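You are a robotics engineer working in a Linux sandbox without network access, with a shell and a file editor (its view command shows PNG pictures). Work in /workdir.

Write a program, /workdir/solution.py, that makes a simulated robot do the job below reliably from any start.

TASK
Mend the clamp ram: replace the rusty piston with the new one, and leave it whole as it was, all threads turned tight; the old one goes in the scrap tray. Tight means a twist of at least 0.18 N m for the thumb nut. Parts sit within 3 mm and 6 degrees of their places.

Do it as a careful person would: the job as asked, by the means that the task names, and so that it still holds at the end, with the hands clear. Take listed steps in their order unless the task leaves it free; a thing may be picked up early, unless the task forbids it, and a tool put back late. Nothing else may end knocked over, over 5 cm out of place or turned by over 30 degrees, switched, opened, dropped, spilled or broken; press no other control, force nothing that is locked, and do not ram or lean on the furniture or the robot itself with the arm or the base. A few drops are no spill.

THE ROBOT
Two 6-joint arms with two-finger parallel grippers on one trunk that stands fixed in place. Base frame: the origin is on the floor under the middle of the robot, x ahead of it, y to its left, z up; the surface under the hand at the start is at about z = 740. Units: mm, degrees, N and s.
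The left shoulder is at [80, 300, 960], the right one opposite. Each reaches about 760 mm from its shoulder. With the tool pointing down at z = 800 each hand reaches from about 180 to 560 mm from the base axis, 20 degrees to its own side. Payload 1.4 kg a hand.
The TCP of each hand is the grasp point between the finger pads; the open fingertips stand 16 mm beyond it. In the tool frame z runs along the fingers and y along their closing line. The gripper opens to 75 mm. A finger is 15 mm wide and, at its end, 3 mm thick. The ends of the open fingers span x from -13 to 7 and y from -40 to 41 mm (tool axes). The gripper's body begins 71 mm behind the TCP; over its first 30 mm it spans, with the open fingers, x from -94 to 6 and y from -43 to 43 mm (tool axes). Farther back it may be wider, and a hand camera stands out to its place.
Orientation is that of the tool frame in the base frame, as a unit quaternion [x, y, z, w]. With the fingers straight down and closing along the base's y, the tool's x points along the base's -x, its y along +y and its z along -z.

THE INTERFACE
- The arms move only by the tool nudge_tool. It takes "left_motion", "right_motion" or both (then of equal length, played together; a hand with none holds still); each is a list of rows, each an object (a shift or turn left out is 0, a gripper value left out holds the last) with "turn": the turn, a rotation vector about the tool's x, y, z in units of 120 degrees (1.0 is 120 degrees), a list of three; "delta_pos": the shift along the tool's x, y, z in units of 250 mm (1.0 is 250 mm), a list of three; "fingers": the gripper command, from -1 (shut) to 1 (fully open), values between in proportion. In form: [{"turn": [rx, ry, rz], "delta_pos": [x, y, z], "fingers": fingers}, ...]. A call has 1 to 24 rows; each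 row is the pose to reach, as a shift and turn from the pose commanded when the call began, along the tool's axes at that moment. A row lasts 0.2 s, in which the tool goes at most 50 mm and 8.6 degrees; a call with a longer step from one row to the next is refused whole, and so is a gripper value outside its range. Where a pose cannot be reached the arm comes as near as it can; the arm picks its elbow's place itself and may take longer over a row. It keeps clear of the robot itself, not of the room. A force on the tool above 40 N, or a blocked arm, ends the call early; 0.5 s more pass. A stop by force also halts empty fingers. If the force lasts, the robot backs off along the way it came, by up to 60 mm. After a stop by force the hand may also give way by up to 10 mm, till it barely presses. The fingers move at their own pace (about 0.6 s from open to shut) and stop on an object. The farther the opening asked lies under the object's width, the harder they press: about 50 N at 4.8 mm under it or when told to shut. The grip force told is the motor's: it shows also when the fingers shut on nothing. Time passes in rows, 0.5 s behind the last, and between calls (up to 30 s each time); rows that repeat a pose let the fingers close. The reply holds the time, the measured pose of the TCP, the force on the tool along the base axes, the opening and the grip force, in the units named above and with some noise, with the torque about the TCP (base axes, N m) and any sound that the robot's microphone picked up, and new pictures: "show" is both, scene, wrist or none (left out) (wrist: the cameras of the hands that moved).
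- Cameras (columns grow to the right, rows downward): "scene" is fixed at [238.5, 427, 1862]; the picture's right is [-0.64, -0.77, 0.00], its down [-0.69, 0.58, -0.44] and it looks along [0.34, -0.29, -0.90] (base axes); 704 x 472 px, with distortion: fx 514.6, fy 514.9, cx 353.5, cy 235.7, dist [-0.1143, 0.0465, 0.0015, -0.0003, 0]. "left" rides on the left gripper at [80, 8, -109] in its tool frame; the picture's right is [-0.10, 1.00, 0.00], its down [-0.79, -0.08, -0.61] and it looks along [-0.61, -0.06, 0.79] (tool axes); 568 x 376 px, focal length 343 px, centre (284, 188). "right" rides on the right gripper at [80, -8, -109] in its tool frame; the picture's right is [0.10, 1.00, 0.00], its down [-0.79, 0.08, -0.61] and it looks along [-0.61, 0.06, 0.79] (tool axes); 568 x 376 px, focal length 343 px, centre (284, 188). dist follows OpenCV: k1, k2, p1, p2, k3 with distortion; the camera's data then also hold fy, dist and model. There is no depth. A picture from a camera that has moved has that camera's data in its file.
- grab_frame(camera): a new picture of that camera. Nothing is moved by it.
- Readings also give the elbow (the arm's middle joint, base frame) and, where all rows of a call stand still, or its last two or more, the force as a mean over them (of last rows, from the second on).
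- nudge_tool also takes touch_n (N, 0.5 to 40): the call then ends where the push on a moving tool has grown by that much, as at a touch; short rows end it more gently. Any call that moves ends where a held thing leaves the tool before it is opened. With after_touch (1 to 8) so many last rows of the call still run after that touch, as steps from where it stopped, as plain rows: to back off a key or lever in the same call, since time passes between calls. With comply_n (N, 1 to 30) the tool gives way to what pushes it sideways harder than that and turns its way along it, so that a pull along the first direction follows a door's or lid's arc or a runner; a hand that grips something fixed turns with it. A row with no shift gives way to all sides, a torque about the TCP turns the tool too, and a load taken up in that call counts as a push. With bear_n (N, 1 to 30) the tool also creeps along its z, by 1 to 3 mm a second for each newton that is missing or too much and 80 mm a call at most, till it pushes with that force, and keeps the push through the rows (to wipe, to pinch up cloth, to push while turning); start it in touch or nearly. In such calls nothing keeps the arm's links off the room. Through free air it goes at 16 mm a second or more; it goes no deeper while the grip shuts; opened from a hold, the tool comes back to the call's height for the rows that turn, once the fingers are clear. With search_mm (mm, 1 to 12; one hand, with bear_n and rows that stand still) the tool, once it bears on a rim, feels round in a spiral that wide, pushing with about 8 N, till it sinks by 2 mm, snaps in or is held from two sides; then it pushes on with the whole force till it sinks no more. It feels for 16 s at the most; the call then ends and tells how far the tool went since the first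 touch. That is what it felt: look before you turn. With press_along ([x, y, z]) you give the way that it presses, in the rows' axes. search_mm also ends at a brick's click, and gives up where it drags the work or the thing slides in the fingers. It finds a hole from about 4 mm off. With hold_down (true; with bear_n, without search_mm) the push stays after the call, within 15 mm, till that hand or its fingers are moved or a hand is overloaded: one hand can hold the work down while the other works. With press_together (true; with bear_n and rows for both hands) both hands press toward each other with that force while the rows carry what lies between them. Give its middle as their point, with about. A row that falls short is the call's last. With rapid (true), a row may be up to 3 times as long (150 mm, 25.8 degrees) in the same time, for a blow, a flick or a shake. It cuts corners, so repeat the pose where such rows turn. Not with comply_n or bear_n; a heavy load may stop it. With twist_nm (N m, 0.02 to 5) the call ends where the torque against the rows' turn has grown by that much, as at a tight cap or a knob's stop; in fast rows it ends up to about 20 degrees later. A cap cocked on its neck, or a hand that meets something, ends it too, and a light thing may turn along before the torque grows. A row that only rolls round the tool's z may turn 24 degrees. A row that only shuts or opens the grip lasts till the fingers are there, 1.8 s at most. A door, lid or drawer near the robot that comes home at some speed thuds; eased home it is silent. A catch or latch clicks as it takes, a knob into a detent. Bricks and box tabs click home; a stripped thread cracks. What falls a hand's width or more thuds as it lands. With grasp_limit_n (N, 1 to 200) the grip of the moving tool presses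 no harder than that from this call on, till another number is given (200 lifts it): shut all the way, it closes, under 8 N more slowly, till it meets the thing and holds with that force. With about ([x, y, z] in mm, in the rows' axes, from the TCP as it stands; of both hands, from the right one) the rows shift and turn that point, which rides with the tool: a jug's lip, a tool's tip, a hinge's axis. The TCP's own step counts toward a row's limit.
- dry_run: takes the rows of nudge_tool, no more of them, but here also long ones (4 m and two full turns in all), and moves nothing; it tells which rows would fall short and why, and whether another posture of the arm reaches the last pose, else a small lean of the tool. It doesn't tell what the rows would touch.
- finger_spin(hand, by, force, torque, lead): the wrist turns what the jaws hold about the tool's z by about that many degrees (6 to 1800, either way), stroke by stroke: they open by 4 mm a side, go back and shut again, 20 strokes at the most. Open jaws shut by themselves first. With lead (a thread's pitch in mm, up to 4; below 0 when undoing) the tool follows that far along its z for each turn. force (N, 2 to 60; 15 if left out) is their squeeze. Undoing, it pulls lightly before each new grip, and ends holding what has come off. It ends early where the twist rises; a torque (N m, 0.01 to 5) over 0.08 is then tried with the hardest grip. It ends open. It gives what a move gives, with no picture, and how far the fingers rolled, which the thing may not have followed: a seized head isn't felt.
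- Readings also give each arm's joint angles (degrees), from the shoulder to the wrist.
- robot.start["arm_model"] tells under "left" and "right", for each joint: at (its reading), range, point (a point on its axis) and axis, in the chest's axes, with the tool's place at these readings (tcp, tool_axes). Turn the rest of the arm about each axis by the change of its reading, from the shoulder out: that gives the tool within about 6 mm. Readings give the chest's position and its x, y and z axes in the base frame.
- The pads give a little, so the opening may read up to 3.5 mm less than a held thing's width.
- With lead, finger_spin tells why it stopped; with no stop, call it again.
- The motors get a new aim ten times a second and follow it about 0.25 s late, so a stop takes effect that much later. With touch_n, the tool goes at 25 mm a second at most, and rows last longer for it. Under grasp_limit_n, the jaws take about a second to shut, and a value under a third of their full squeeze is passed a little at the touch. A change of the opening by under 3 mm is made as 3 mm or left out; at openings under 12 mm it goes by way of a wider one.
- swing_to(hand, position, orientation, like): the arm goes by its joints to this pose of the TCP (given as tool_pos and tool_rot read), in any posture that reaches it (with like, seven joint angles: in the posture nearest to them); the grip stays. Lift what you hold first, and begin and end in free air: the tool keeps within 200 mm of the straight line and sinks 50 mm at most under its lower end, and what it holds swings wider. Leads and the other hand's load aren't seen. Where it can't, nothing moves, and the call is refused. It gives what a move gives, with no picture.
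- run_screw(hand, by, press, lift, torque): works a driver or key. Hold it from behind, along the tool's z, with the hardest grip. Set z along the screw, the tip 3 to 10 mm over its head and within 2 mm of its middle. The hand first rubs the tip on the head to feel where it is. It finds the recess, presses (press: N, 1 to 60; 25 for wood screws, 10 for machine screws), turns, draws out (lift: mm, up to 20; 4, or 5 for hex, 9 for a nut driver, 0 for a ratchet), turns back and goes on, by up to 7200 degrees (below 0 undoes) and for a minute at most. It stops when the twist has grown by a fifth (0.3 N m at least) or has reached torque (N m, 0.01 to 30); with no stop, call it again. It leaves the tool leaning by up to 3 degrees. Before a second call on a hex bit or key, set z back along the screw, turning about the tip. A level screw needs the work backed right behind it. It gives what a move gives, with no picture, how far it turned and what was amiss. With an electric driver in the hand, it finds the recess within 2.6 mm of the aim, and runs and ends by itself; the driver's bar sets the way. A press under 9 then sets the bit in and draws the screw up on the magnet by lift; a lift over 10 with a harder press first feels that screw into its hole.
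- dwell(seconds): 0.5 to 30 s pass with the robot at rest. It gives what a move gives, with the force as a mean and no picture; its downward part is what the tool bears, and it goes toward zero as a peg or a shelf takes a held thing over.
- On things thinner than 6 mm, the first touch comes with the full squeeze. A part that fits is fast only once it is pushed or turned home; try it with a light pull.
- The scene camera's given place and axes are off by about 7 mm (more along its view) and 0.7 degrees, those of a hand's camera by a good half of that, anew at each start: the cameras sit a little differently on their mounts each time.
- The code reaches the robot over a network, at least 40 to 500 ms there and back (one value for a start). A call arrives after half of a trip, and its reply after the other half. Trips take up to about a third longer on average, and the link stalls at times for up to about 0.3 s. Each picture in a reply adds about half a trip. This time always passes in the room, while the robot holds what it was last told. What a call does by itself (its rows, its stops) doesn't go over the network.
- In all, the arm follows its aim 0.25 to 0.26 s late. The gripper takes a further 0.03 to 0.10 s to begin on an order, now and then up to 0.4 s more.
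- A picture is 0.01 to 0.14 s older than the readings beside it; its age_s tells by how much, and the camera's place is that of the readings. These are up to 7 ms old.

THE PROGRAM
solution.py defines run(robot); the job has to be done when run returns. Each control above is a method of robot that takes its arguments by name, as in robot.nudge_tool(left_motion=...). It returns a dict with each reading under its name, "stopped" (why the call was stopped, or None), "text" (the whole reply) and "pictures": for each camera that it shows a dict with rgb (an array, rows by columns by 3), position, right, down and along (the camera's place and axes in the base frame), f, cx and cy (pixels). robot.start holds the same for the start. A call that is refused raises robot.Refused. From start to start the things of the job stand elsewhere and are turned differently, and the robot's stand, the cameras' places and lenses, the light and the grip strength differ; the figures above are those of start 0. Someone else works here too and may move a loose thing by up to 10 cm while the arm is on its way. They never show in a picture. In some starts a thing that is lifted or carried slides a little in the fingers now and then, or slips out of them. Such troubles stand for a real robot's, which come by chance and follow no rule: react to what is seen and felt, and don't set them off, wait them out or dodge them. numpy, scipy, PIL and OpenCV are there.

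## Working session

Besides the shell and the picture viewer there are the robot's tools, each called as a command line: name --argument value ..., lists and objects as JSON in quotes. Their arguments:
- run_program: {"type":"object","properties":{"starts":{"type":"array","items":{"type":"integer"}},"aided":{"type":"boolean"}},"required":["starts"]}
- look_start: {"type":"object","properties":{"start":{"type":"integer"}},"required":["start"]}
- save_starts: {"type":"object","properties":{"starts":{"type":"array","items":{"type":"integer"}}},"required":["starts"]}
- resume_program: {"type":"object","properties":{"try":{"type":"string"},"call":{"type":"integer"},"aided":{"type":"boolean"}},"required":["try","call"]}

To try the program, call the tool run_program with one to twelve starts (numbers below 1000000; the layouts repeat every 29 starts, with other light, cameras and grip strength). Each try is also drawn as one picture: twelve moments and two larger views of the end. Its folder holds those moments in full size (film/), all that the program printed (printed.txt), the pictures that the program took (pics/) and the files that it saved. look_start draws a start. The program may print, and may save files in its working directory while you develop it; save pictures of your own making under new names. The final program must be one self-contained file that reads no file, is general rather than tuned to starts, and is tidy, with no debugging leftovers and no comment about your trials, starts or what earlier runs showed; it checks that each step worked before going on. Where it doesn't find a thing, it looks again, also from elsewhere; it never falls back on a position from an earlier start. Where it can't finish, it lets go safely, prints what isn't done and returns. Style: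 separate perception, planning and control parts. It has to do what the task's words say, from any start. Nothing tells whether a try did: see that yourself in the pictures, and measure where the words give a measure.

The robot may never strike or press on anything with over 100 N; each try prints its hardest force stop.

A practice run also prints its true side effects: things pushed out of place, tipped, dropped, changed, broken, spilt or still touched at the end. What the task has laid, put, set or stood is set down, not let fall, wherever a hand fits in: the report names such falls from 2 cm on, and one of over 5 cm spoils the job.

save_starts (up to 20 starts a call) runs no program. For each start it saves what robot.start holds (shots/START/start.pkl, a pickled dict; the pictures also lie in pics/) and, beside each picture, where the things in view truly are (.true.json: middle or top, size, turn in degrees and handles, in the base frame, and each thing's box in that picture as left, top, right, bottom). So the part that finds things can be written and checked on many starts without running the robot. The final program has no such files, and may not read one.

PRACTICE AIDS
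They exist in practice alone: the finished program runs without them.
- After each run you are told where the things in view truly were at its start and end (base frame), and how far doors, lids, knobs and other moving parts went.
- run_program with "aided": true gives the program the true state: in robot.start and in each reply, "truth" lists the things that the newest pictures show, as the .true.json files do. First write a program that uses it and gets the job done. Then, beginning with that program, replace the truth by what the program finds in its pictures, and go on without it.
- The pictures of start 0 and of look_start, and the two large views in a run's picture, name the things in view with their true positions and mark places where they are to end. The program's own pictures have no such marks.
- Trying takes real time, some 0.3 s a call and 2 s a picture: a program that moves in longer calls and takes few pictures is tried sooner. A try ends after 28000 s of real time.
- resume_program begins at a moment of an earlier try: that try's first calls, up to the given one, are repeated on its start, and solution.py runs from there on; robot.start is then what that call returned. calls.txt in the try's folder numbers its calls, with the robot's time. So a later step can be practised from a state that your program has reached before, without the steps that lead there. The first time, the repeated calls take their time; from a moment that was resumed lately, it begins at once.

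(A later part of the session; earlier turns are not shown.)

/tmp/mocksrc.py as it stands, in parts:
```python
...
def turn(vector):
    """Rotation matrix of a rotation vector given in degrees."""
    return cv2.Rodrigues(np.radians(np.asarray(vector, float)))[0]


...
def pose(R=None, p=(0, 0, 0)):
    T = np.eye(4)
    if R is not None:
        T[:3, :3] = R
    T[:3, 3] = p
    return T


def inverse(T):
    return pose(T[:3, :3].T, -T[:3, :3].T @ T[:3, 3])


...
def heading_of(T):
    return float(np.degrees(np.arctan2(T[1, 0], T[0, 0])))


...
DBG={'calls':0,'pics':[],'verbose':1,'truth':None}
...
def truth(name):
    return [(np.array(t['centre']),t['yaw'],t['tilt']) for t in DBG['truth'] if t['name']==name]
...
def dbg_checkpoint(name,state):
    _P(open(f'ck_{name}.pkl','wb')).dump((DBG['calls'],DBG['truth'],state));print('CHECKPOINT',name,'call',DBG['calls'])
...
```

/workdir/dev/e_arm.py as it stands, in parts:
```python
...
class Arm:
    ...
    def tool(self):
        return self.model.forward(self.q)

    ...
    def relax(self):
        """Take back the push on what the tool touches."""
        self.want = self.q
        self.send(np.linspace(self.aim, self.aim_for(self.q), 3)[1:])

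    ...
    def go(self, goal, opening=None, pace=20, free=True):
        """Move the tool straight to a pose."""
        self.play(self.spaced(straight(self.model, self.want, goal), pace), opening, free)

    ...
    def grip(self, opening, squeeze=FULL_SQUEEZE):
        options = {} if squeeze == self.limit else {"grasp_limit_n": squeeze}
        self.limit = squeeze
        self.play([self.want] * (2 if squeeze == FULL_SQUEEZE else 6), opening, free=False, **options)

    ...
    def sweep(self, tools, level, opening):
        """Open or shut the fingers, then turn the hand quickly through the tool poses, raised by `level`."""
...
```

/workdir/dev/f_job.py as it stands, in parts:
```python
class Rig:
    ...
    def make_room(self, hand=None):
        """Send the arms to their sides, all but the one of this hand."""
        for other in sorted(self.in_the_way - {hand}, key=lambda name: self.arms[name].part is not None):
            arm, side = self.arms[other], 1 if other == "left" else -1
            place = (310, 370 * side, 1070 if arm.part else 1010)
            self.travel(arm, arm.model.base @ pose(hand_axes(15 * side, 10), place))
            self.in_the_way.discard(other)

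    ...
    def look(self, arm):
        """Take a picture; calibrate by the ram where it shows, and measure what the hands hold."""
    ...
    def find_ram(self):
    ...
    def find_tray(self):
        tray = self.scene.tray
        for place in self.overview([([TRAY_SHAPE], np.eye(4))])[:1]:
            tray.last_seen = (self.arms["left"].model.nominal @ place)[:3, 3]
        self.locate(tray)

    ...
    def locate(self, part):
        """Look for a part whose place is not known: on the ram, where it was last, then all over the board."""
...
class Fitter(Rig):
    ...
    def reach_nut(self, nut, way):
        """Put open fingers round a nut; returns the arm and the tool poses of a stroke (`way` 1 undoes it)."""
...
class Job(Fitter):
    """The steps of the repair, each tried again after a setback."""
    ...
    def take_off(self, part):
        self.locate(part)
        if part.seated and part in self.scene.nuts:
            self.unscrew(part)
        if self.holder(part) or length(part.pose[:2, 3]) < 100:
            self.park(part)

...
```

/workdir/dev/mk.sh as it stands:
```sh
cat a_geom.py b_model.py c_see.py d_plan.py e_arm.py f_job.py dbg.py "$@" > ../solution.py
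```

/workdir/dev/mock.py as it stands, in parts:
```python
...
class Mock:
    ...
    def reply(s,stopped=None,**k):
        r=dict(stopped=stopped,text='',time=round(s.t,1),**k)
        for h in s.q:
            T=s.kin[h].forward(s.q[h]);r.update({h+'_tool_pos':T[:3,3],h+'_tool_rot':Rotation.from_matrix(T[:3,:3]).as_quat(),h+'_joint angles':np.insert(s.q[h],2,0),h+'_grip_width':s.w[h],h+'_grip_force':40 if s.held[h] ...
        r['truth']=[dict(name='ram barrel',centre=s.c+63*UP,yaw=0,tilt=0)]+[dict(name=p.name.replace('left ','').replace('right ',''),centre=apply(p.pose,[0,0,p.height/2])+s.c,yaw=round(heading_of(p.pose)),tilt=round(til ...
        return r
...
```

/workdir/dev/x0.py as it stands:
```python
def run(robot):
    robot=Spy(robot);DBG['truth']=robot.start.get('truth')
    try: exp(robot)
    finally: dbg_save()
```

run_program --starts '[71,95,111,88,104,113]' --aided true

```text
start 71: the program ran to its end; ended at 1031 s after 534 calls; force stops 0; side effects: none; picture: runs/031_start71/film.png
truly, at the start (base frame, mm): new piston middle [501.0, 199.0, 816.0], turned -4.0 degrees; ram head middle [435.0, 10.0, 852.0], turned -90.0 degrees; rubber pad middle [435.0, 10.0, 908.0], turned -90.0 degrees; thumb nut middle [435.0, 55.0, 871.0], turned -90.0 degrees; thumb nut middle [435.0, -35.0, 871.0], turned -90.0 degrees; ram scrap top [485.0, -290.0, 756.0], turned -90.0 degrees; scrap tray middle [485.0, -290.0, 767.0], turned -90.0 degrees; ram barrel middle [435.0, 10.0, 815.0], turned -90.0 degrees; ram kit board middle [505.0, 10.0, 752.0], turned -90.0 degrees; ram leaflet middle [782.0, 291.0, 873.0], turned -89.0 degrees
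truly, at the end (base frame, mm): new piston middle [435.0, 9.0, 846.0], turned -23.0 degrees; ram head middle [435.0, 10.0, 852.0], turned -91.0 degrees; rubber pad middle [435.0, 10.0, 908.0], turned -164.0 degrees; thumb nut middle [435.0, 55.0, 872.0], turned 6.0 degrees; thumb nut middle [435.0, -35.0, 871.0], turned -40.0 degrees; rusty piston middle [483.0, -290.0, 820.0], turned -132.0 degrees; ram scrap top [485.0, -290.0, 756.0], turned -90.0 degrees; scrap tray middle [485.0, -290.0, 767.0], turned -90.0 degrees
0.71 0.91 0.53]
[533]   fit ram head 0.05 8 [0.86 0.95 1.59 0.91 0.95 0.76]
[533]   fit ram head 0.04 6 [0.89 0.98 1.72 0.95 0.95 0.85]
[533]   fit ram head 0.08 11 [0.86 0.75 1.57 0.87 0.95 0.8 ]
[533]   fit ram head 0.06 8 [0.87 0.83 1.59 0.89 0.95 0.83]
[533]   fit ram head 0.01 1 [0.91 1.   1.78 0.98 0.96 0.96]
[533]   fit ram head 0.01 1 [0.92 1.   1.87 0.99 0.97 0.98]
[533]   fit ram head 0.01 1 [0.92 1.   1.79 0.99 0.97 0.97]
[533]   fit ram head 0.0 0 [0.97 1.   2.69 1.   0.99 1.  ]
[533]   fit ram head 0.0 0 [0.94 1.   2.23 0.99 0.99 0.99]
[533]   fit ram head 0.03 4 [0.91 0.88 1.01 0.99 0.99 1.  ]
[533]   fit ram head 0.03 5 [0.89 0.86 1.03 0.99 0.99 1.  ]
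   LEVEL ram head 0
      true ram head [  0.   0. 100.] -91.0 0 mine [  0.    0.  100.4] 0.0 0.0
[533]   fit left thumb nut 0.65 58 [0.79 0.48 1.21 0.91 0.89 1.  ]
[533]   fit left thumb nut 0.65 58 [0.79 0.48 1.21 0.91 0.89 1.  ]
[533]   fit left thumb nut 0.64 56 [0.79 0.48 1.2  0.92 0.89 1.  ]
[533]   fit left thumb nut 0.11 9 [0.86 0.6  1.42 0.97 0.99 1.  ]
[533]   fit left thumb nut 0.0 0 [0.97 0.89 2.71 1.   1.   1.  ]
[533]   fit left thumb nut 0.06 4 [0.88 0.67 1.42 0.97 0.99 1.  ]
   LEVEL left thumb nut 0.04
      true left thumb nut [  0.  45. 120.] 6.0 0 mine [  0.   45.  119.7] 0.0 0.0
[533]   fit right thumb nut 0.67 63 [0.65 0.72 0.93 0.84 0.83 1.  ]
[533]   fit right thumb nut 0.67 63 [0.65 0.72 0.93 0.84 0.83 1.  ]
[533]   fit right thumb nut 0.69 64 [0.65 0.72 0.93 0.84 0.83 1.  ]
[533]   fit right thumb nut 0.14 12 [0.69 0.78 1.18 0.98 0.99 1.  ]
[533]   fit right thumb nut 0.14 12 [0.69 0.79 1.24 0.97 0.98 1.  ]
[533]   fit right thumb nut 0.11 9 [0.73 0.79 1.31 0.98 0.99 1.  ]
   LEVEL right thumb nut 0
      true right thumb nut [  0. -45. 119.] -40.0 0 mine [  0.  -45.  119.7] 0.0 0.0
[533]   fit rubber pad 0.88 75 [0.69 0.54 1.01 0.63 0.69 1.  ]
[533]   fit rubber pad 0.88 75 [0.69 0.54 1.01 0.63 0.69 1.  ]
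[533]   fit rubber pad 0.88 75 [0.69 0.54 1.01 0.63 0.69 1.  ]
[533]   fit rubber pad 0.45 45 [0.77 0.59 1.1  0.8  0.89 1.  ]
[533]   fit rubber pad 0.34 30 [0.77 0.62 1.1  0.88 0.94 1.  ]
[533]   fit rubber pad 0.31 28 [0.79 0.62 1.1  0.88 0.94 1.  ]
   LEVEL rubber pad 0.29
      true rubber pad [  0.   0. 156.] -164.0 0 mine [  0.    0.  156.8] 0.0 0.0
DONE check the ram 1025.0 962.0
CHECKPOINT 0 call 533
[534] 1030.6 l nudge 11   p [-137.1  355.8  259.4] F [ 2.4 -0.9  2.5] Tz 0.04 w 55.1 0.0  
         sag [-0.06 -0.33  0.55 -0.26 -0.04 -0.1 ]
The ram is mended.

start 95: the program ran to its end; ended at 1108 s after 571 calls; force stops 0; side effects: none; picture: runs/031_start95/film.png
truly, at the start (base frame, mm): new piston middle [529.0, 94.0, 816.0], turned 23.0 degrees; ram head middle [435.0, 160.0, 852.0], turned -90.0 degrees; rubber pad middle [435.0, 160.0, 908.0], turned -90.0 degrees; thumb nut middle [435.0, 205.0, 871.0], turned -90.0 degrees; thumb nut middle [435.0, 115.0, 871.0], turned -90.0 degrees; rusty piston middle [435.0, 160.0, 846.0], turned -90.0 degrees; ram scrap top [485.0, -140.0, 756.0], turned -90.0 degrees; ram barrel middle [435.0, 160.0, 815.0], turned -90.0 degrees; scrap tray middle [485.0, -140.0, 767.0], turned -90.0 degrees; ram kit board middle [505.0, 160.0, 752.0], turned -90.0 degrees; ram leaflet middle [802.0, 487.0, 873.0], turned -94.0 degrees
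truly, at the end (base frame, mm): new piston middle [436.0, 160.0, 846.0], turned 38.0 degrees; ram head middle [436.0, 161.0, 852.0], turned -90.0 degrees; rubber pad middle [436.0, 160.0, 908.0], turned -14.0 degrees; thumb nut middle [436.0, 205.0, 872.0], turned 91.0 degrees; thumb nut middle [435.0, 115.0, 871.0], turned 0.0 degrees; rusty piston middle [488.0, -146.0, 820.0], turned -118.0 degrees; ram scrap top [485.0, -140.0, 756.0], turned -90.0 degrees; ram barrel middle [435.0, 160.0, 815.0], turned -90.0 degrees; scrap tray middle [485.0, -140.0, 767.0], turned -90.0 degrees; ram kit board middle [505.0, 160.0, 752.0], turned -90.0 degrees
1 13 [0.88 0.56 1.16 0.75 0.91 0.69]
[570]   fit ram head 0.06 7 [0.92 0.78 1.54 0.94 0.96 0.86]
[570]   fit ram head 0.04 5 [0.91 0.81 1.14 0.87 0.98 0.8 ]
[570]   fit ram head 0.06 7 [0.92 0.74 1.21 0.84 0.97 0.81]
[570]   fit ram head 0.01 1 [0.93 1.   1.63 0.96 0.97 0.92]
[570]   fit ram head 0.0 0 [0.95 1.   2.04 1.   0.98 0.99]
[570]   fit ram head 0.0 0 [0.97 1.   2.5  1.   0.99 1.  ]
[570]   fit ram head 0.02 3 [0.93 1.   1.52 0.98 0.97 0.96]
[570]   fit ram head 0.02 2 [0.93 1.   1.5  0.98 0.97 0.96]
[570]   fit ram head 0.0 0 [1. 1. 3. 1. 1. 1.]
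[570]   fit ram head 0.06 8 [0.9  0.86 0.99 0.87 0.96 0.81]
[570]   fit ram head 0.04 6 [0.92 0.81 0.99 0.97 0.97 0.98]
   LEVEL ram head 0
      true ram head [  1.   1. 100.] -90.0 0 mine [  0.    0.  100.4] 0.0 0.0
[570]   fit left thumb nut 0.69 50 [0.87 0.39 1.11 0.92 0.83 1.  ]
[570]   fit left thumb nut 0.69 50 [0.87 0.39 1.11 0.92 0.83 1.  ]
[570]   fit left thumb nut 0.69 50 [0.87 0.39 1.11 0.92 0.82 1.  ]
[570]   fit left thumb nut 0.08 5 [0.93 0.64 1.4  0.97 0.99 1.  ]
[570]   fit left thumb nut 0.03 2 [0.94 0.97 1.55 1.   0.99 1.  ]
[570]   fit left thumb nut 0.09 5 [0.93 0.79 1.26 0.98 0.99 1.  ]
   LEVEL left thumb nut 0.15
      true left thumb nut [  1.  45. 120.] 91.0 0 mine [  0.   45.  119.7] 0.0 0.0
[570]   fit right thumb nut 0.68 66 [0.75 0.57 0.92 0.85 0.81 1.  ]
[570]   fit right thumb nut 0.68 66 [0.75 0.57 0.92 0.85 0.81 1.  ]
[570]   fit right thumb nut 0.68 65 [0.76 0.57 0.92 0.85 0.81 1.  ]
[570]   fit right thumb nut 0.14 12 [0.79 0.64 1.31 0.98 0.98 1.  ]
[570]   fit right thumb nut 0.14 12 [0.79 0.64 1.24 0.97 0.98 1.  ]
[570]   fit right thumb nut 0.14 12 [0.82 0.65 1.14 0.98 0.98 1.  ]
   LEVEL right thumb nut 0
      true right thumb nut [  0. -45. 119.] 0.0 0 mine [  0.  -45.  119.7] 0.0 0.0
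[570]   fit rubber pad 0.75 66 [0.8  0.38 1.   0.63 0.77 1.  ]
[570]   fit rubber pad 0.75 66 [0.8  0.38 1.   0.63 0.77 1.  ]
[570]   fit rubber pad 0.46 48 [0.83 0.41 1.07 0.69 0.93 1.  ]
[570]   fit rubber pad 0.45 47 [0.83 0.41 1.07 0.7  0.93 1.  ]
[570]   fit rubber pad 0.36 33 [0.86 0.48 1.08 0.84 0.93 1.  ]
[570]   fit rubber pad 0.35 32 [0.86 0.49 1.08 0.84 0.93 1.  ]
   LEVEL rubber pad 0
      true rubber pad [  1.   0. 156.] -14.0 0 mine [  0.    0.  156.8] 0.0 0.0
DONE check the ram 1102.1 644.4
CHECKPOINT 0 call 570
[571] 1107.4 l nudge 9   p [-130.9  218.6  260.3] F [3.3 0.6 3.2] Tz -0.0 w 55.0 0.0  
         sag [-0.16 -0.24  0.74 -0.44 -0.42 -0.23]
The ram is mended.

start 111: the program ran to its end; ended at 1141 s after 536 calls; force stops 0; side effects: none; picture: runs/031_start111/film.png
truly, at the start (base frame, mm): new piston middle [520.0, 43.0, 816.0], turned 69.0 degrees; ram head middle [385.0, 10.0, 852.0], turned -90.0 degrees; rubber pad middle [385.0, 10.0, 908.0], turned -90.0 degrees; thumb nut middle [385.0, 55.0, 871.0], turned -90.0 degrees; thumb nut middle [385.0, -35.0, 871.0], turned -90.0 degrees; ram scrap top [435.0, -290.0, 756.0], turned -90.0 degrees; scrap tray middle [435.0, -290.0, 767.0], turned -90.0 degrees; ram barrel middle [385.0, 10.0, 815.0], turned -90.0 degrees; ram kit board middle [455.0, 10.0, 752.0], turned -90.0 degrees; ram leaflet middle [747.0, 320.0, 873.0], turned -87.0 degrees
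truly, at the end (base frame, mm): new piston middle [385.0, 9.0, 846.0], turned 52.0 degrees; ram head middle [385.0, 10.0, 852.0], turned -91.0 degrees; rubber pad middle [385.0, 10.0, 908.0], turned -75.0 degrees; thumb nut middle [385.0, 55.0, 872.0], turned -60.0 degrees; thumb nut middle [385.0, -35.0, 871.0], turned -94.0 degrees; rusty piston middle [430.0, -289.0, 820.0], turned -135.0 degrees; ram scrap top [435.0, -290.0, 756.0], turned -90.0 degrees; scrap tray middle [435.0, -290.0, 767.0], turned -90.0 degrees; ram barrel middle [385.0, 10.0, 815.0], turned -90.0 degrees
67 0.92 0.57]
[535]   fit ram head 0.06 10 [0.77 0.83 1.16 0.85 0.93 0.69]
[535]   fit ram head 0.06 9 [0.84 0.86 1.64 0.92 0.93 0.79]
[535]   fit ram head 0.05 8 [0.84 0.77 1.57 0.88 0.94 0.86]
[535]   fit ram head 0.03 4 [0.87 0.86 1.61 0.91 0.96 0.9 ]
[535]   fit ram head 0.02 3 [0.9  1.   1.82 0.98 0.96 0.95]
[535]   fit ram head 0.02 3 [0.9  1.   1.84 0.98 0.96 0.96]
[535]   fit ram head 0.01 1 [0.92 1.   1.95 0.99 0.97 0.97]
[535]   fit ram head 0.01 1 [0.93 1.   2.15 0.99 0.98 0.98]
[535]   fit ram head 0.01 1 [0.93 0.98 2.05 0.99 0.97 0.97]
[535]   fit ram head 0.05 8 [0.88 0.78 0.97 0.86 0.97 0.85]
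[535]   fit ram head 0.04 7 [0.86 0.76 0.98 0.87 0.98 0.86]
   LEVEL ram head 0
      true ram head [  0.   0. 100.] -91.0 0 mine [  0.    0.  100.4] 0.0 0.0
[535]   fit left thumb nut 0.76 69 [0.73 0.52 1.12 0.87 0.85 1.  ]
[535]   fit left thumb nut 0.76 69 [0.73 0.52 1.12 0.87 0.85 1.  ]
[535]   fit left thumb nut 0.77 70 [0.73 0.52 1.11 0.87 0.85 1.  ]
[535]   fit left thumb nut 0.77 70 [0.73 0.52 1.11 0.87 0.84 1.  ]
[535]   fit left thumb nut 0.08 7 [0.83 0.65 1.58 0.99 0.99 1.  ]
[535]   fit left thumb nut 0.11 9 [0.85 0.72 1.29 0.97 0.98 1.  ]
   LEVEL left thumb nut 0.34
      true left thumb nut [  0.  45. 120.] -60.0 0 mine [  0.   45.  119.7] 0.0 0.0
[535]   fit right thumb nut 0.69 60 [0.61 0.78 0.91 0.82 0.85 1.  ]
[535]   fit right thumb nut 0.69 60 [0.61 0.78 0.91 0.82 0.85 1.  ]
[535]   fit right thumb nut 0.69 57 [0.61 0.78 0.91 0.82 0.86 1.  ]
[535]   fit right thumb nut 0.21 16 [0.65 0.81 1.07 0.98 0.98 1.  ]
[535]   fit right thumb nut 0.21 16 [0.66 0.81 1.11 0.97 0.98 1.  ]
[535]   fit right thumb nut 0.08 6 [0.77 0.88 1.23 0.98 0.99 1.  ]
   LEVEL right thumb nut 0
      true right thumb nut [  0. -45. 119.] -94.0 0 mine [  0.  -45.  119.7] 0.0 0.0
[535]   fit rubber pad 0.81 62 [0.66 0.61 1.   0.69 0.72 1.  ]
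[535]   fit rubber pad 0.81 62 [0.66 0.61 1.   0.69 0.72 1.  ]
[535]   fit rubber pad 0.43 39 [0.73 0.66 1.08 0.85 0.88 1.  ]
[535]   fit rubber pad 0.39 36 [0.74 0.67 1.08 0.85 0.88 1.  ]
[535]   fit rubber pad 0.35 30 [0.73 0.69 1.07 0.88 0.93 1.  ]
[535]   fit rubber pad 0.34 29 [0.73 0.69 1.07 0.88 0.93 1.  ]
   LEVEL rubber pad 0.1
      true rubber pad [  0.   0. 156.] -75.0 0 mine [  0.    0.  156.8] 0.0 0.0
DONE check the ram 1134.0 1091.5
CHECKPOINT 0 call 535
[536] 1140.4 l nudge 12   p [-83.6 361.4 264.6] F [ 2.9 -0.1  1.9] Tz 0.02 w 55.0 0.0  
         sag [-0.28 -0.06  0.34 -0.2  -0.58 -0.43]
The ram is mended.

start 88: the program ran to its end; ended at 1081 s after 564 calls; force stops 0; side effects: none; picture: runs/031_start88/film.png
truly, at the start (base frame, mm): new piston middle [331.0, 247.0, 816.0], turned -20.0 degrees; ram head middle [335.0, 110.0, 852.0], turned -90.0 degrees; rubber pad middle [335.0, 110.0, 908.0], turned -90.0 degrees; thumb nut middle [335.0, 155.0, 871.0], turned -90.0 degrees; thumb nut middle [335.0, 65.0, 871.0], turned -90.0 degrees; ram scrap top [385.0, -190.0, 756.0], turned -90.0 degrees; scrap tray middle [385.0, -190.0, 767.0], turned -90.0 degrees; ram barrel middle [335.0, 110.0, 815.0], turned -90.0 degrees; ram kit board middle [405.0, 110.0, 752.0], turned -90.0 degrees; ram leaflet middle [695.0, 352.0, 873.0], turned -85.0 degrees
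truly, at the end (base frame, mm): new piston middle [336.0, 110.0, 846.0], turned -50.0 degrees; ram head middle [336.0, 110.0, 853.0], turned -91.0 degrees; rubber pad middle [336.0, 110.0, 908.0], turned -135.0 degrees; thumb nut middle [336.0, 155.0, 872.0], turned 17.0 degrees; thumb nut middle [335.0, 65.0, 871.0], turned 80.0 degrees; rusty piston middle [384.0, -189.0, 820.0], turned -135.0 degrees; ram scrap top [385.0, -190.0, 756.0], turned -90.0 degrees; scrap tray middle [385.0, -190.0, 767.0], turned -90.0 degrees; ram barrel middle [335.0, 110.0, 815.0], turned -90.0 degrees; ram kit board middle [405.0, 110.0, 752.0], turned -90.0 degrees; ram leaflet middle [695.0, 352.0, 873.0], turned -85.0 degrees
0.52 1.82 0.86 0.96 0.45]
[563]   fit ram head 0.09 14 [0.79 0.57 1.68 0.84 0.95 0.64]
[563]   fit ram head 0.07 11 [0.81 0.7  1.9  0.91 0.95 0.67]
[563]   fit ram head 0.02 3 [0.83 0.94 2.23 0.95 0.95 0.79]
[563]   fit ram head 0.05 8 [0.82 0.69 1.91 0.91 0.95 0.79]
[563]   fit ram head 0.06 9 [0.8  0.74 1.93 0.9  0.93 0.85]
[563]   fit ram head 0.06 9 [0.79 0.75 1.91 0.9  0.92 0.8 ]
[563]   fit ram head 0.05 8 [0.8  0.8  1.96 0.91 0.93 0.83]
[563]   fit ram head 0.0 0 [0.89 1.   2.41 0.99 0.97 0.97]
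[563]   fit ram head 0.0 0 [0.91 1.   2.55 1.   0.99 0.99]
[563]   fit ram head 0.01 1 [0.9  1.   2.38 0.99 0.97 0.97]
[563]   fit ram head 0.02 3 [0.9  0.89 1.36 0.99 0.99 0.99]
   LEVEL ram head 0
      true ram head [  1.   0. 101.] -91.0 0 mine [  0.    0.  100.4] 0.0 0.0
[563]   fit left thumb nut 0.69 59 [0.74 0.42 1.54 0.94 0.95 1.  ]
[563]   fit left thumb nut 0.69 59 [0.74 0.42 1.54 0.94 0.95 1.  ]
[563]   fit left thumb nut 0.67 58 [0.74 0.42 1.54 0.94 0.95 1.  ]
[563]   fit left thumb nut 0.67 57 [0.75 0.42 1.54 0.94 0.95 1.  ]
[563]   fit left thumb nut 0.06 5 [0.95 0.55 2.86 0.99 1.   1.  ]
[563]   fit left thumb nut 0.06 5 [0.88 0.67 2.14 0.99 0.98 1.  ]
   LEVEL left thumb nut 0
      true left thumb nut [  1.  45. 120.] 17.0 0 mine [  0.   45.  119.7] 0.0 0.0
[563]   fit right thumb nut 0.52 45 [0.59 0.75 1.23 0.88 0.9  1.  ]
[563]   fit right thumb nut 0.52 45 [0.59 0.75 1.23 0.88 0.9  1.  ]
[563]   fit right thumb nut 0.53 46 [0.6  0.75 1.23 0.88 0.9  1.  ]
[563]   fit right thumb nut 0.15 12 [0.64 0.78 1.48 0.98 0.97 1.  ]
[563]   fit right thumb nut 0.1 8 [0.65 0.83 1.72 0.99 0.99 1.  ]
[563]   fit right thumb nut 0.08 7 [0.68 0.82 1.67 0.98 0.99 1.  ]
   LEVEL right thumb nut 0
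      true right thumb nut [  0. -45. 119.] 80.0 0 mine [  0.  -45.  119.7] 0.0 0.0
[563]   fit rubber pad 0.67 48 [0.74 0.54 1.45 0.71 0.77 1.  ]
[563]   fit rubber pad 0.67 48 [0.74 0.54 1.45 0.71 0.77 1.  ]
[563]   fit rubber pad 0.49 43 [0.75 0.58 1.5  0.82 0.91 1.  ]
[563]   fit rubber pad 0.46 41 [0.75 0.58 1.5  0.83 0.91 1.  ]
[563]   fit rubber pad 0.28 23 [0.76 0.59 1.52 0.91 0.95 1.  ]
[563]   fit rubber pad 0.27 23 [0.76 0.6  1.52 0.91 0.96 1.  ]
   LEVEL rubber pad 0
      true rubber pad [  1.   0. 156.] -135.0 0 mine [  0.    0.  156.8] 0.0 0.0
DONE check the ram 1074.6 570.0
CHECKPOINT 0 call 563
[564] 1080.7 l nudge 11   p [ -1.9 253.6 257.8] F [4.1 0.5 1.7] Tz -0.01 w 55.0 0.1  
         sag [-0.09  0.16  0.02 -0.03 -0.03  0.15]
The ram is mended.

start 104: the program ran to its end; ended at 1021 s after 510 calls; force stops 0; side effects: none; picture: runs/031_start104/film.png
truly, at the start (base frame, mm): new piston middle [634.0, 455.0, 816.0], turned -37.0 degrees; ram head middle [485.0, 160.0, 852.0], turned -90.0 degrees; rubber pad middle [485.0, 160.0, 908.0], turned -90.0 degrees; thumb nut middle [485.0, 205.0, 871.0], turned -90.0 degrees; thumb nut middle [485.0, 115.0, 871.0], turned -90.0 degrees; rusty piston middle [485.0, 160.0, 846.0], turned -90.0 degrees; ram scrap top [535.0, -140.0, 756.0], turned -90.0 degrees; ram barrel middle [485.0, 160.0, 815.0], turned -90.0 degrees; scrap tray middle [535.0, -140.0, 767.0], turned -90.0 degrees; ram kit board middle [555.0, 160.0, 752.0], turned -90.0 degrees
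truly, at the end (base frame, mm): new piston middle [486.0, 160.0, 846.0], turned -68.0 degrees; ram head middle [485.0, 161.0, 852.0], turned -91.0 degrees; rubber pad middle [486.0, 160.0, 908.0], turned -88.0 degrees; thumb nut middle [486.0, 205.0, 872.0], turned 176.0 degrees; thumb nut middle [485.0, 115.0, 871.0], turned 62.0 degrees; rusty piston middle [537.0, -146.0, 820.0], turned -119.0 degrees; ram scrap top [535.0, -140.0, 756.0], turned -90.0 degrees; ram barrel middle [485.0, 160.0, 815.0], turned -90.0 degrees; scrap tray middle [535.0, -140.0, 767.0], turned -90.0 degrees; ram kit board middle [555.0, 160.0, 752.0], turned -90.0 degrees
 0.8  0.94 0.63]
[509]   fit ram head 0.05 6 [0.92 0.95 1.54 0.92 0.95 0.82]
[509]   fit ram head 0.03 4 [0.89 0.86 1.28 0.9  0.97 0.84]
[509]   fit ram head 0.04 5 [0.91 0.78 1.29 0.91 0.98 0.83]
[509]   fit ram head 0.03 3 [0.93 1.   1.68 0.99 0.98 0.98]
[509]   fit ram head 0.01 1 [0.94 1.   2.01 1.   0.99 1.  ]
[509]   fit ram head 0.0 0 [0.98 1.   2.62 1.   1.   1.  ]
[509]   fit ram head 0.02 2 [0.93 1.   1.59 0.99 0.98 0.98]
[509]   fit ram head 0.0 0 [0.98 1.   2.71 1.   1.   1.  ]
[509]   fit ram head 0.0 0 [1.   1.   2.99 1.   1.   1.  ]
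[509]   fit ram head 0.06 7 [0.92 0.84 1.02 0.94 0.97 0.94]
[509]   fit ram head 0.06 7 [0.93 0.8  1.03 0.98 0.98 0.99]
   LEVEL ram head 0
      true ram head [  0.   1. 100.] -91.0 0 mine [  0.    0.  100.4] 0.0 0.0
[509]   fit left thumb nut 0.58 37 [0.89 0.42 1.2  0.92 0.88 1.  ]
[509]   fit left thumb nut 0.58 37 [0.89 0.42 1.2  0.92 0.88 1.  ]
[509]   fit left thumb nut 0.61 38 [0.89 0.42 1.19 0.92 0.87 1.  ]
[509]   fit left thumb nut 0.59 37 [0.89 0.42 1.18 0.92 0.86 1.  ]
[509]   fit left thumb nut 0.04 2 [0.94 1.   1.53 1.   0.98 1.  ]
[509]   fit left thumb nut 0.05 2 [0.94 0.93 1.73 0.99 0.99 1.  ]
   LEVEL left thumb nut 0.18
      true left thumb nut [  1.  45. 120.] 176.0 0 mine [  0.   45.  119.7] 0.0 0.0
[509]   fit right thumb nut 0.77 74 [0.78 0.55 0.97 0.89 0.84 1.  ]
[509]   fit right thumb nut 0.77 74 [0.78 0.55 0.97 0.89 0.84 1.  ]
[509]   fit right thumb nut 0.76 73 [0.78 0.55 0.97 0.88 0.84 1.  ]
[509]   fit right thumb nut 0.79 76 [0.78 0.55 0.97 0.88 0.84 1.  ]
[509]   fit right thumb nut 0.13 11 [0.81 0.63 1.33 0.98 0.98 1.  ]
[509]   fit right thumb nut 0.12 11 [0.84 0.69 1.16 0.98 0.98 1.  ]
   LEVEL right thumb nut 0.2
      true right thumb nut [  0. -45. 119.] 62.0 0 mine [  0.  -45.  119.7] 0.0 0.0
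[509]   fit rubber pad 0.73 61 [0.8  0.35 1.02 0.63 0.79 1.  ]
[509]   fit rubber pad 0.73 61 [0.8  0.35 1.02 0.63 0.79 1.  ]
[509]   fit rubber pad 0.74 62 [0.81 0.35 1.03 0.63 0.78 1.  ]
[509]   fit rubber pad 0.46 45 [0.86 0.38 1.11 0.7  0.94 1.  ]
[509]   fit rubber pad 0.36 32 [0.88 0.46 1.11 0.85 0.95 1.  ]
[509]   fit rubber pad 0.36 32 [0.88 0.46 1.11 0.85 0.95 1.  ]
   LEVEL rubber pad 0.09
      true rubber pad [  1.   0. 156.] -88.0 0 mine [  0.    0.  156.8] 0.0 0.0
DONE check the ram 1016.0 588.0
CHECKPOINT 0 call 509
[510] 1021.2 l nudge 9   p [-175.8  216.7  256. ] F [2.9 0.  1.8] Tz 0.09 w 55.0 0.1  
         sag [-0.07  0.02  0.09 -0.07 -0.02  0.01]
The ram is mended.

start 113: the program ran to its end; ended at 956 s after 536 calls; force stops 0; side effects: none; picture: runs/031_start113/film.png
truly, at the start (base frame, mm): new piston middle [500.0, 293.0, 816.0], turned -50.0 degrees; ram head middle [335.0, 110.0, 852.0], turned -90.0 degrees; rubber pad middle [335.0, 110.0, 908.0], turned -90.0 degrees; thumb nut middle [335.0, 155.0, 871.0], turned -90.0 degrees; thumb nut middle [335.0, 65.0, 871.0], turned -90.0 degrees; rusty piston middle [335.0, 110.0, 846.0], turned -90.0 degrees; ram scrap top [385.0, -190.0, 756.0], turned -90.0 degrees; scrap tray middle [385.0, -190.0, 767.0], turned -90.0 degrees; ram barrel middle [335.0, 110.0, 815.0], turned -90.0 degrees; ram kit board middle [405.0, 110.0, 752.0], turned -90.0 degrees; ram leaflet middle [684.0, 449.0, 873.0], turned -91.0 degrees
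truly, at the end (base frame, mm): new piston middle [335.0, 109.0, 846.0], turned -121.0 degrees; ram head middle [336.0, 110.0, 853.0], turned -91.0 degrees; rubber pad middle [336.0, 109.0, 908.0], turned -90.0 degrees; thumb nut middle [335.0, 155.0, 872.0], turned -38.0 degrees; thumb nut middle [335.0, 65.0, 871.0], turned 78.0 degrees; rusty piston middle [380.0, -192.0, 820.0], turned -135.0 degrees; ram scrap top [385.0, -190.0, 756.0], turned -90.0 degrees; scrap tray middle [385.0, -190.0, 767.0], turned -90.0 degrees; ram barrel middle [335.0, 110.0, 815.0], turned -90.0 degrees; ram kit board middle [405.0, 110.0, 752.0], turned -90.0 degrees; ram leaflet middle [684.0, 449.0, 873.0], turned -91.0 degrees
 0.72 0.91 0.58]
[535]   fit ram head 0.05 7 [0.81 0.86 1.19 0.91 0.97 0.79]
[535]   fit ram head 0.06 9 [0.88 0.83 1.6  0.91 0.95 0.81]
[535]   fit ram head 0.06 9 [0.86 0.75 1.52 0.86 0.94 0.82]
[535]   fit ram head 0.06 10 [0.86 0.77 1.53 0.87 0.94 0.84]
[535]   fit ram head 0.01 1 [0.92 1.   1.74 0.98 0.96 0.96]
[535]   fit ram head 0.01 1 [0.92 1.   1.8  0.99 0.97 0.98]
[535]   fit ram head 0.01 1 [0.93 1.   1.74 0.99 0.97 0.97]
[535]   fit ram head 0.0 0 [0.95 1.   2.23 0.99 0.98 0.99]
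[535]   fit ram head 0.01 2 [0.94 1.   1.92 0.99 0.98 0.98]
[535]   fit ram head 0.03 4 [0.91 0.88 0.99 0.99 0.99 0.99]
[535]   fit ram head 0.03 5 [0.89 0.84 0.99 0.99 0.99 0.99]
   LEVEL ram head 0
      true ram head [  1.   0. 101.] -91.0 0 mine [  0.    0.  100.4] 0.0 0.0
[535]   fit left thumb nut 0.76 67 [0.79 0.47 1.12 0.9  0.84 1.  ]
[535]   fit left thumb nut 0.76 67 [0.79 0.47 1.12 0.9  0.84 1.  ]
[535]   fit left thumb nut 0.76 67 [0.79 0.46 1.12 0.9  0.84 1.  ]
[535]   fit left thumb nut 0.75 66 [0.79 0.46 1.11 0.9  0.83 1.  ]
[535]   fit left thumb nut 0.06 5 [0.91 0.6  2.56 0.99 1.   1.  ]
[535]   fit left thumb nut 0.12 9 [0.88 0.64 1.33 0.97 0.98 1.  ]
   LEVEL left thumb nut 0.17
      true left thumb nut [  0.  45. 120.] -38.0 0 mine [  0.   45.  119.7] 0.0 0.0
[535]   fit right thumb nut 0.67 67 [0.66 0.7  0.91 0.83 0.83 1.  ]
[535]   fit right thumb nut 0.67 67 [0.66 0.7  0.91 0.83 0.83 1.  ]
[535]   fit right thumb nut 0.67 66 [0.66 0.71 0.91 0.84 0.84 1.  ]
[535]   fit right thumb nut 0.13 11 [0.71 0.78 1.1  0.99 0.99 1.  ]
[535]   fit right thumb nut 0.15 13 [0.69 0.77 1.19 0.97 0.98 1.  ]
[535]   fit right thumb nut 0.08 7 [0.77 0.83 1.3  0.98 0.99 1.  ]
   LEVEL right thumb nut 0
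      true right thumb nut [  0. -45. 119.] 78.0 0 mine [  0.  -45.  119.7] 0.0 0.0
[535]   fit rubber pad 0.76 62 [0.73 0.53 1.   0.67 0.75 1.  ]
[535]   fit rubber pad 0.76 62 [0.73 0.53 1.   0.67 0.75 1.  ]
[535]   fit rubber pad 0.42 40 [0.78 0.58 1.08 0.8  0.9  1.  ]
[535]   fit rubber pad 0.37 36 [0.78 0.59 1.08 0.8  0.9  1.  ]
[535]   fit rubber pad 0.33 29 [0.79 0.61 1.08 0.86 0.94 1.  ]
[535]   fit rubber pad 0.34 29 [0.79 0.61 1.08 0.86 0.94 1.  ]
   LEVEL rubber pad 0.02
      true rubber pad [  1.  -1. 156.] -90.0 0 mine [  0.    0.  156.8] 0.0 0.0
DONE check the ram 950.0 559.9
CHECKPOINT 0 call 535
[536] 955.7 l nudge 11   p [-28.7 259.1 255.1] F [-1.8 -0.7 -1.1] Tz -0.06 w 55.2 0.0  
         sag [-0.   -0.06 -0.31  0.03 -0.22  0.14]
The ram is mended.
```

```bash
cd /workdir; for r in runs/031_start*; do echo $r; grep -a "DONE\|Setback\|MISFIT\|Error\|Not done\|mended\|twists" $r/printed.txt | cut -c1-190; done | head -230
```

```text
runs/031_start104
DONE find the ram 47.6 29.4
DONE find the scrap tray 52.1 58.6
DONE find the new piston 96.9 62.9
DONE take off the rubber pad 125.3 62.9
DONE take off the left thumb nut 241.2 62.9
DONE take off the right thumb nut 353.9 62.9
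DONE take off the ram head 390.2 62.9
DONE put the rusty piston in the scrap tray 444.3 451.7
DONE fit the new piston 512.3 490.6
DONE fit the ram head 580.8 550.3
DONE screw on the left thumb nut 712.7 588.0
DONE screw on the right thumb nut 824.8 588.0
   twists 216 [ 0.    0.02  0.03 -0.03  0.07  0.02  0.04 -0.02  0.03  0.05  0.04  0.07  0.06  0.06 -0.01  0.03  0.01 -0.03]
   twists 414 [ 0.    0.02  0.03 -0.03  0.07  0.02  0.04 -0.02  0.03  0.05  0.04  0.07  0.06  0.06 -0.01  0.03  0.01 -0.03  0.05 -0.02  0.03  0.02  0.09  0.02  0.    0.04  0.01  0.01  0.01  
   twists 180 [0.13 0.1  0.15 0.18 0.12 0.16 0.13 0.16 0.19 0.12 0.2  0.24 0.33 0.29 0.27 0.27 0.32 0.32 0.36 0.24 0.28 0.29 0.25 0.31 0.21 0.44 0.39]
   twists 18 [0.26 0.54]
DONE tighten the thumb nuts 965.5 588.0
DONE fit the rubber pad 1012.8 588.0
DONE check the ram 1016.0 588.0
The ram is mended.
runs/031_start111
DONE find the ram 52.2 31.9
DONE find the scrap tray 57.2 63.4
DONE find the new piston 106.0 67.4
DONE take off the rubber pad 138.2 67.4
DONE take off the left thumb nut 259.1 67.4
DONE take off the right thumb nut 263.5 383.8
DONE take off the ram head 426.0 388.0
DONE put the rusty piston in the scrap tray 429.4 473.5
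DONE fit the new piston 535.5 511.8
DONE fit the ram head 608.2 576.0
DONE screw on the left thumb nut 739.4 615.8
Setback: the right thumb nut is not where it was
DONE screw on the right thumb nut 744.6 913.4
   twists 216 [-0.    0.01  0.    0.   -0.01  0.02  0.04  0.01  0.03  0.02 -0.01  0.04  0.02  0.03  0.04  0.03 -0.   -0.02]
   twists 390 [-0.    0.01  0.    0.   -0.01  0.02  0.04  0.01  0.03  0.02 -0.01  0.04  0.02  0.03  0.04  0.03 -0.   -0.02  0.04 -0.03  0.04 -0.05  0.04 -0.02 -0.02 -0.01  0.    0.01  0.07  
   twists 198 [0.11 0.09 0.04 0.12 0.15 0.16 0.22 0.15 0.14 0.18 0.18 0.17 0.23 0.24 0.21 0.28 0.27 0.3  0.31 0.26 0.3  0.36 0.2  0.33 0.22 0.25 0.31]
   twists 228 [0.11 0.09 0.04 0.12 0.15 0.16 0.22 0.15 0.14 0.18 0.18 0.17 0.23 0.24 0.21 0.28 0.27 0.3  0.31 0.26 0.3  0.36 0.2  0.33 0.22 0.25 0.31 0.31 0.27 0.33 0.4  0.39]
   twists 30 [0.2  0.24 0.49 0.53]
DONE tighten the thumb nuts 1062.6 1084.2
DONE fit the rubber pad 1130.9 1091.5
DONE check the ram 1134.0 1091.5
The ram is mended.
runs/031_start113
DONE find the ram 46.1 29.5
DONE find the scrap tray 50.0 56.1
DONE find the new piston 64.1 59.4
DONE take off the rubber pad 89.8 59.4
DONE take off the left thumb nut 195.4 59.4
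DONE take off the right thumb nut 304.3 59.4
DONE take off the ram head 338.4 59.4
DONE put the rusty piston in the scrap tray 341.0 383.4
Setback: the new piston did not go in
DONE fit the new piston 493.2 467.8
DONE fit the ram head 552.4 528.4
DONE screw on the left thumb nut 668.7 559.9
DONE screw on the right thumb nut 780.5 559.9
   twists 216 [ 0.04  0.06  0.02  0.02  0.04  0.02  0.04  0.05  0.01  0.04  0.02  0.04  0.02 -0.03  0.06  0.05  0.02 -0.01]
   twists 318 [ 0.04  0.06  0.02  0.02  0.04  0.02  0.04  0.05  0.01  0.04  0.02  0.04  0.02 -0.03  0.06  0.05  0.02 -0.01  0.02  0.03  0.01  0.07  0.01  0.11  0.21  0.28  0.44  0.4 ]
   twists 198 [0.08 0.05 0.12 0.08 0.11 0.15 0.11 0.17 0.14 0.16 0.14 0.14 0.1  0.13 0.15 0.15 0.16 0.16 0.16 0.24 0.17 0.14 0.18 0.19]
   twists 306 [0.08 0.05 0.12 0.08 0.11 0.15 0.11 0.17 0.14 0.16 0.14 0.14 0.1  0.13 0.15 0.15 0.16 0.16 0.16 0.24 0.17 0.14 0.18 0.19 0.27 0.19 0.2  0.2  0.25 0.22 0.26 0.32 0.24 0.37 0.24 
   twists 18 [0.43 0.59]
DONE tighten the thumb nuts 913.5 559.9
DONE fit the rubber pad 947.0 559.9
DONE check the ram 950.0 559.9
The ram is mended.
runs/031_start71
DONE find the ram 45.4 28.7
DONE find the scrap tray 49.3 54.8
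DONE find the new piston 95.0 57.9
DONE take off the rubber pad 151.8 57.9
DONE take off the left thumb nut 266.5 57.9
DONE take off the right thumb nut 271.3 384.9
DONE take off the ram head 271.3 417.9
DONE put the rusty piston in the scrap tray 271.3 460.1
DONE fit the new piston 515.3 495.7
DONE fit the ram head 552.5 579.9
DONE screw on the left thumb nut 701.7 587.1
DONE screw on the right thumb nut 706.9 834.5
   twists 198 [-0.17  0.01  0.02 -0.    0.02  0.06 -0.01  0.03  0.04  0.04  0.04  0.06  0.05  0.14  0.19  0.29  0.34  0.43]
   twists 216 [-0.17  0.01  0.02 -0.    0.02  0.06 -0.01  0.03  0.04  0.04  0.04  0.06  0.05  0.14  0.19  0.29  0.34  0.43  0.31  0.16  0.39]
   twists 186 [0.06 0.08 0.09 0.12 0.12 0.17 0.17 0.18 0.18 0.16 0.2  0.19 0.22 0.18 0.25 0.24 0.21 0.21 0.17 0.25 0.32 0.34 0.43 0.34 0.4 ]
   twists 24 [0.11 0.58]
DONE tighten the thumb nuts 936.1 955.1
MISFIT rubber pad 13.7
DONE fit the rubber pad 1022.1 962.0
DONE check the ram 1025.0 962.0
The ram is mended.
runs/031_start88
DONE find the ram 46.6 29.9
DONE find the scrap tray 50.5 56.4
DONE find the new piston 82.9 60.1
DONE take off the rubber pad 140.8 60.1
DONE take off the left thumb nut 248.8 60.1
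DONE take off the right thumb nut 373.0 60.1
DONE take off the ram head 405.2 60.1
DONE put the rusty piston in the scrap tray 408.1 450.0
DONE fit the new piston 501.9 477.0
DONE fit the ram head 562.8 540.4
DONE screw on the left thumb nut 685.7 570.0
DONE screw on the right thumb nut 787.8 570.0
   twists 180 [ 0.02  0.06 -0.01 -0.01  0.03  0.04  0.05  0.05  0.05 -0.01  0.03 -0.01 -0.03  0.06  0.02]
   twists 360 [ 0.02  0.06 -0.01 -0.01  0.03  0.04  0.05  0.05  0.05 -0.01  0.03 -0.01 -0.03  0.06  0.02  0.02  0.08  0.03  0.09  0.04  0.05  0.05  0.02 -0.03  0.03 -0.01  0.01 -0.03 -0.01  
   twists 540 [ 0.02  0.06 -0.01 -0.01  0.03  0.04  0.05  0.05  0.05 -0.01  0.03 -0.01 -0.03  0.06  0.02  0.02  0.08  0.03  0.09  0.04  0.05  0.05  0.02 -0.03  0.03 -0.01  0.01 -0.03 -0.01  
   twists 720 [ 0.02  0.06 -0.01 -0.01  0.03  0.04  0.05  0.05  0.05 -0.01  0.03 -0.01 -0.03  0.06  0.02  0.02  0.08  0.03  0.09  0.04  0.05  0.05  0.02 -0.03  0.03 -0.01  0.01 -0.03 -0.01  
Setback: the right thumb nut does not get tight
   twists 60 [0.06 0.15 0.22 0.33 0.34 0.39 0.54]
   twists 210 [0.07 0.09 0.1  0.14 0.17 0.16 0.13 0.14 0.11 0.16 0.14 0.11 0.18 0.18 0.25 0.14 0.16 0.23 0.17 0.29 0.17 0.29 0.3  0.29 0.26 0.35 0.18 0.33 0.25]
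   twists 234 [0.07 0.09 0.1  0.14 0.17 0.16 0.13 0.14 0.11 0.16 0.14 0.11 0.18 0.18 0.25 0.14 0.16 0.23 0.17 0.29 0.17 0.29 0.3  0.29 0.26 0.35 0.18 0.33 0.25 0.25 0.35 0.42 0.38]
   twists 36 [0.38 0.2  0.25 0.47 0.62]
DONE tighten the thumb nuts 1028.0 570.0
DONE fit the rubber pad 1071.8 570.0
DONE check the ram 1074.6 570.0
The ram is mended.
runs/031_start95
DONE find the ram 46.6 29.6
DONE find the scrap tray 50.8 56.9
DONE find the new piston 106.5 103.2
DONE take off the rubber pad 134.6 103.2
DONE take off the left thumb nut 247.8 103.2
DONE take off the right thumb nut 358.1 103.2
DONE take off the ram head 392.6 103.2
DONE put the rusty piston in the scrap tray 443.8 451.1
Setback: the new piston did not go in
DONE fit the new piston 573.6 549.7
DONE fit the ram head 637.2 612.6
DONE screw on the left thumb nut 767.3 644.4
MISFIT right thumb nut 16.2
DONE screw on the right thumb nut 911.3 644.4
   twists 204 [ 0.03  0.08 -0.02  0.06  0.04  0.02  0.02  0.06  0.01  0.04 -0.    0.02  0.05  0.03  0.    0.02 -0.01]
   twists 366 [ 0.03  0.08 -0.02  0.06  0.04  0.02  0.02  0.06  0.01  0.04 -0.    0.02  0.05  0.03  0.    0.02 -0.01  0.06  0.03  0.04 -0.    0.08  0.08  0.04  0.06  0.09  0.12  0.14  0.3   
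   twists 168 [0.09 0.16 0.17 0.14 0.13 0.15 0.15 0.23 0.19 0.19 0.19 0.23 0.22 0.29 0.27 0.25 0.25 0.25 0.23 0.27 0.2  0.27 0.27 0.36 0.39 0.43]
   twists 12 [0.52]
DONE tighten the thumb nuts 1041.0 644.4
DONE fit the rubber pad 1094.2 644.4
DONE check the ram 1102.1 644.4
The ram is mended.
```

```bash
cd /workdir/dev; mkdir -p v31; cp [a-f]_*.py v31/
grep -a CHECKPOINT ../runs/031_start113/printed.txt | tr '\n' ';'
cat > x8.py <<'EOF'
def tr(job,nut):
    c=truth('ram barrel');N=truth('thumb nut');H=truth('ram head')
    y=job.Y+nut.seat[1,3];n=[t for t in N if abs(t[0][1]-y)<10]
    return (n[0][0][2],n[0][1],n[0][2]) if n else None,(H[0][0][2],H[0][1],H[0][2]) if H else None
def creep(job,arm,nut,angles,limit):
    start=inverse(nut.seat)@arm.tool
    for a in angles:
        arm.go(nut.seat@pose(turn([0,0,a]))@start,free=False)
        print('CREEP',nut.name,a,round(heading_of(arm.tool@inverse(start)),1),round(arm.torque[2],2),np.round(arm.force,1),tr(job,nut),{k:v for k,v in arm.reply.items() if 'sound' in k or 'hear' in k})
        if arm.torque[2]>limit: return True
def turn_down(job,nut,strokes,limit,step=8):
    arm,tools=job.reach_nut(nut,-1)
    for i in range(strokes):
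        job.look(arm);arm.grip(0);r=creep(job,arm,nut,range(-step,-10*len(tools)+25,-step),limit);arm.relax()
        if r: arm.grip(nut.width+11);break
        arm.sweep(tools[-3::-1],nut.level-.5,nut.width+11)
    job.look(arm);print('END',tr(job,nut))
def exp(robot):
    job=Job(robot);S=job.scene;DBG['verbose']=0;job.Y=truth('ram barrel')[0][0][1]
    job.find_ram();job.find_tray();job.locate(S.new);job.take_off(S.pad)
    nut=S.nuts[0];arm,tools=job.reach_nut(nut,1);job.look(arm);arm.grip(0)
    creep(job,arm,nut,list(range(5,120,5))+list(range(110,-21,-5)),.6);arm.relax();arm.grip(nut.width+11)
    job.take_off(nut);dbg_checkpoint('a',job)
    turn_down(job,S.nuts[1],3,.65)
    job.make_room()
EOF
sh mk.sh x0.py x8.py
```

```text
CHECKPOINT 14 call 22;CHECKPOINT 13 call 28;CHECKPOINT 12 call 33;CHECKPOINT 11 call 49;CHECKPOINT 10 call 93;CHECKPOINT 9 call 138;CHECKPOINT 8 call 158;CHECKPOINT 7 call 186;CHECKPOINT 6 call 253;CHECKPOINT 5 call 293;CHECKPOINT 4 call 349;CHECKPOINT 3 call 405;CHECKPOINT 2 call 509;CHECKPOINT 1 call 533;CHECKPOINT 0 call 535;
```

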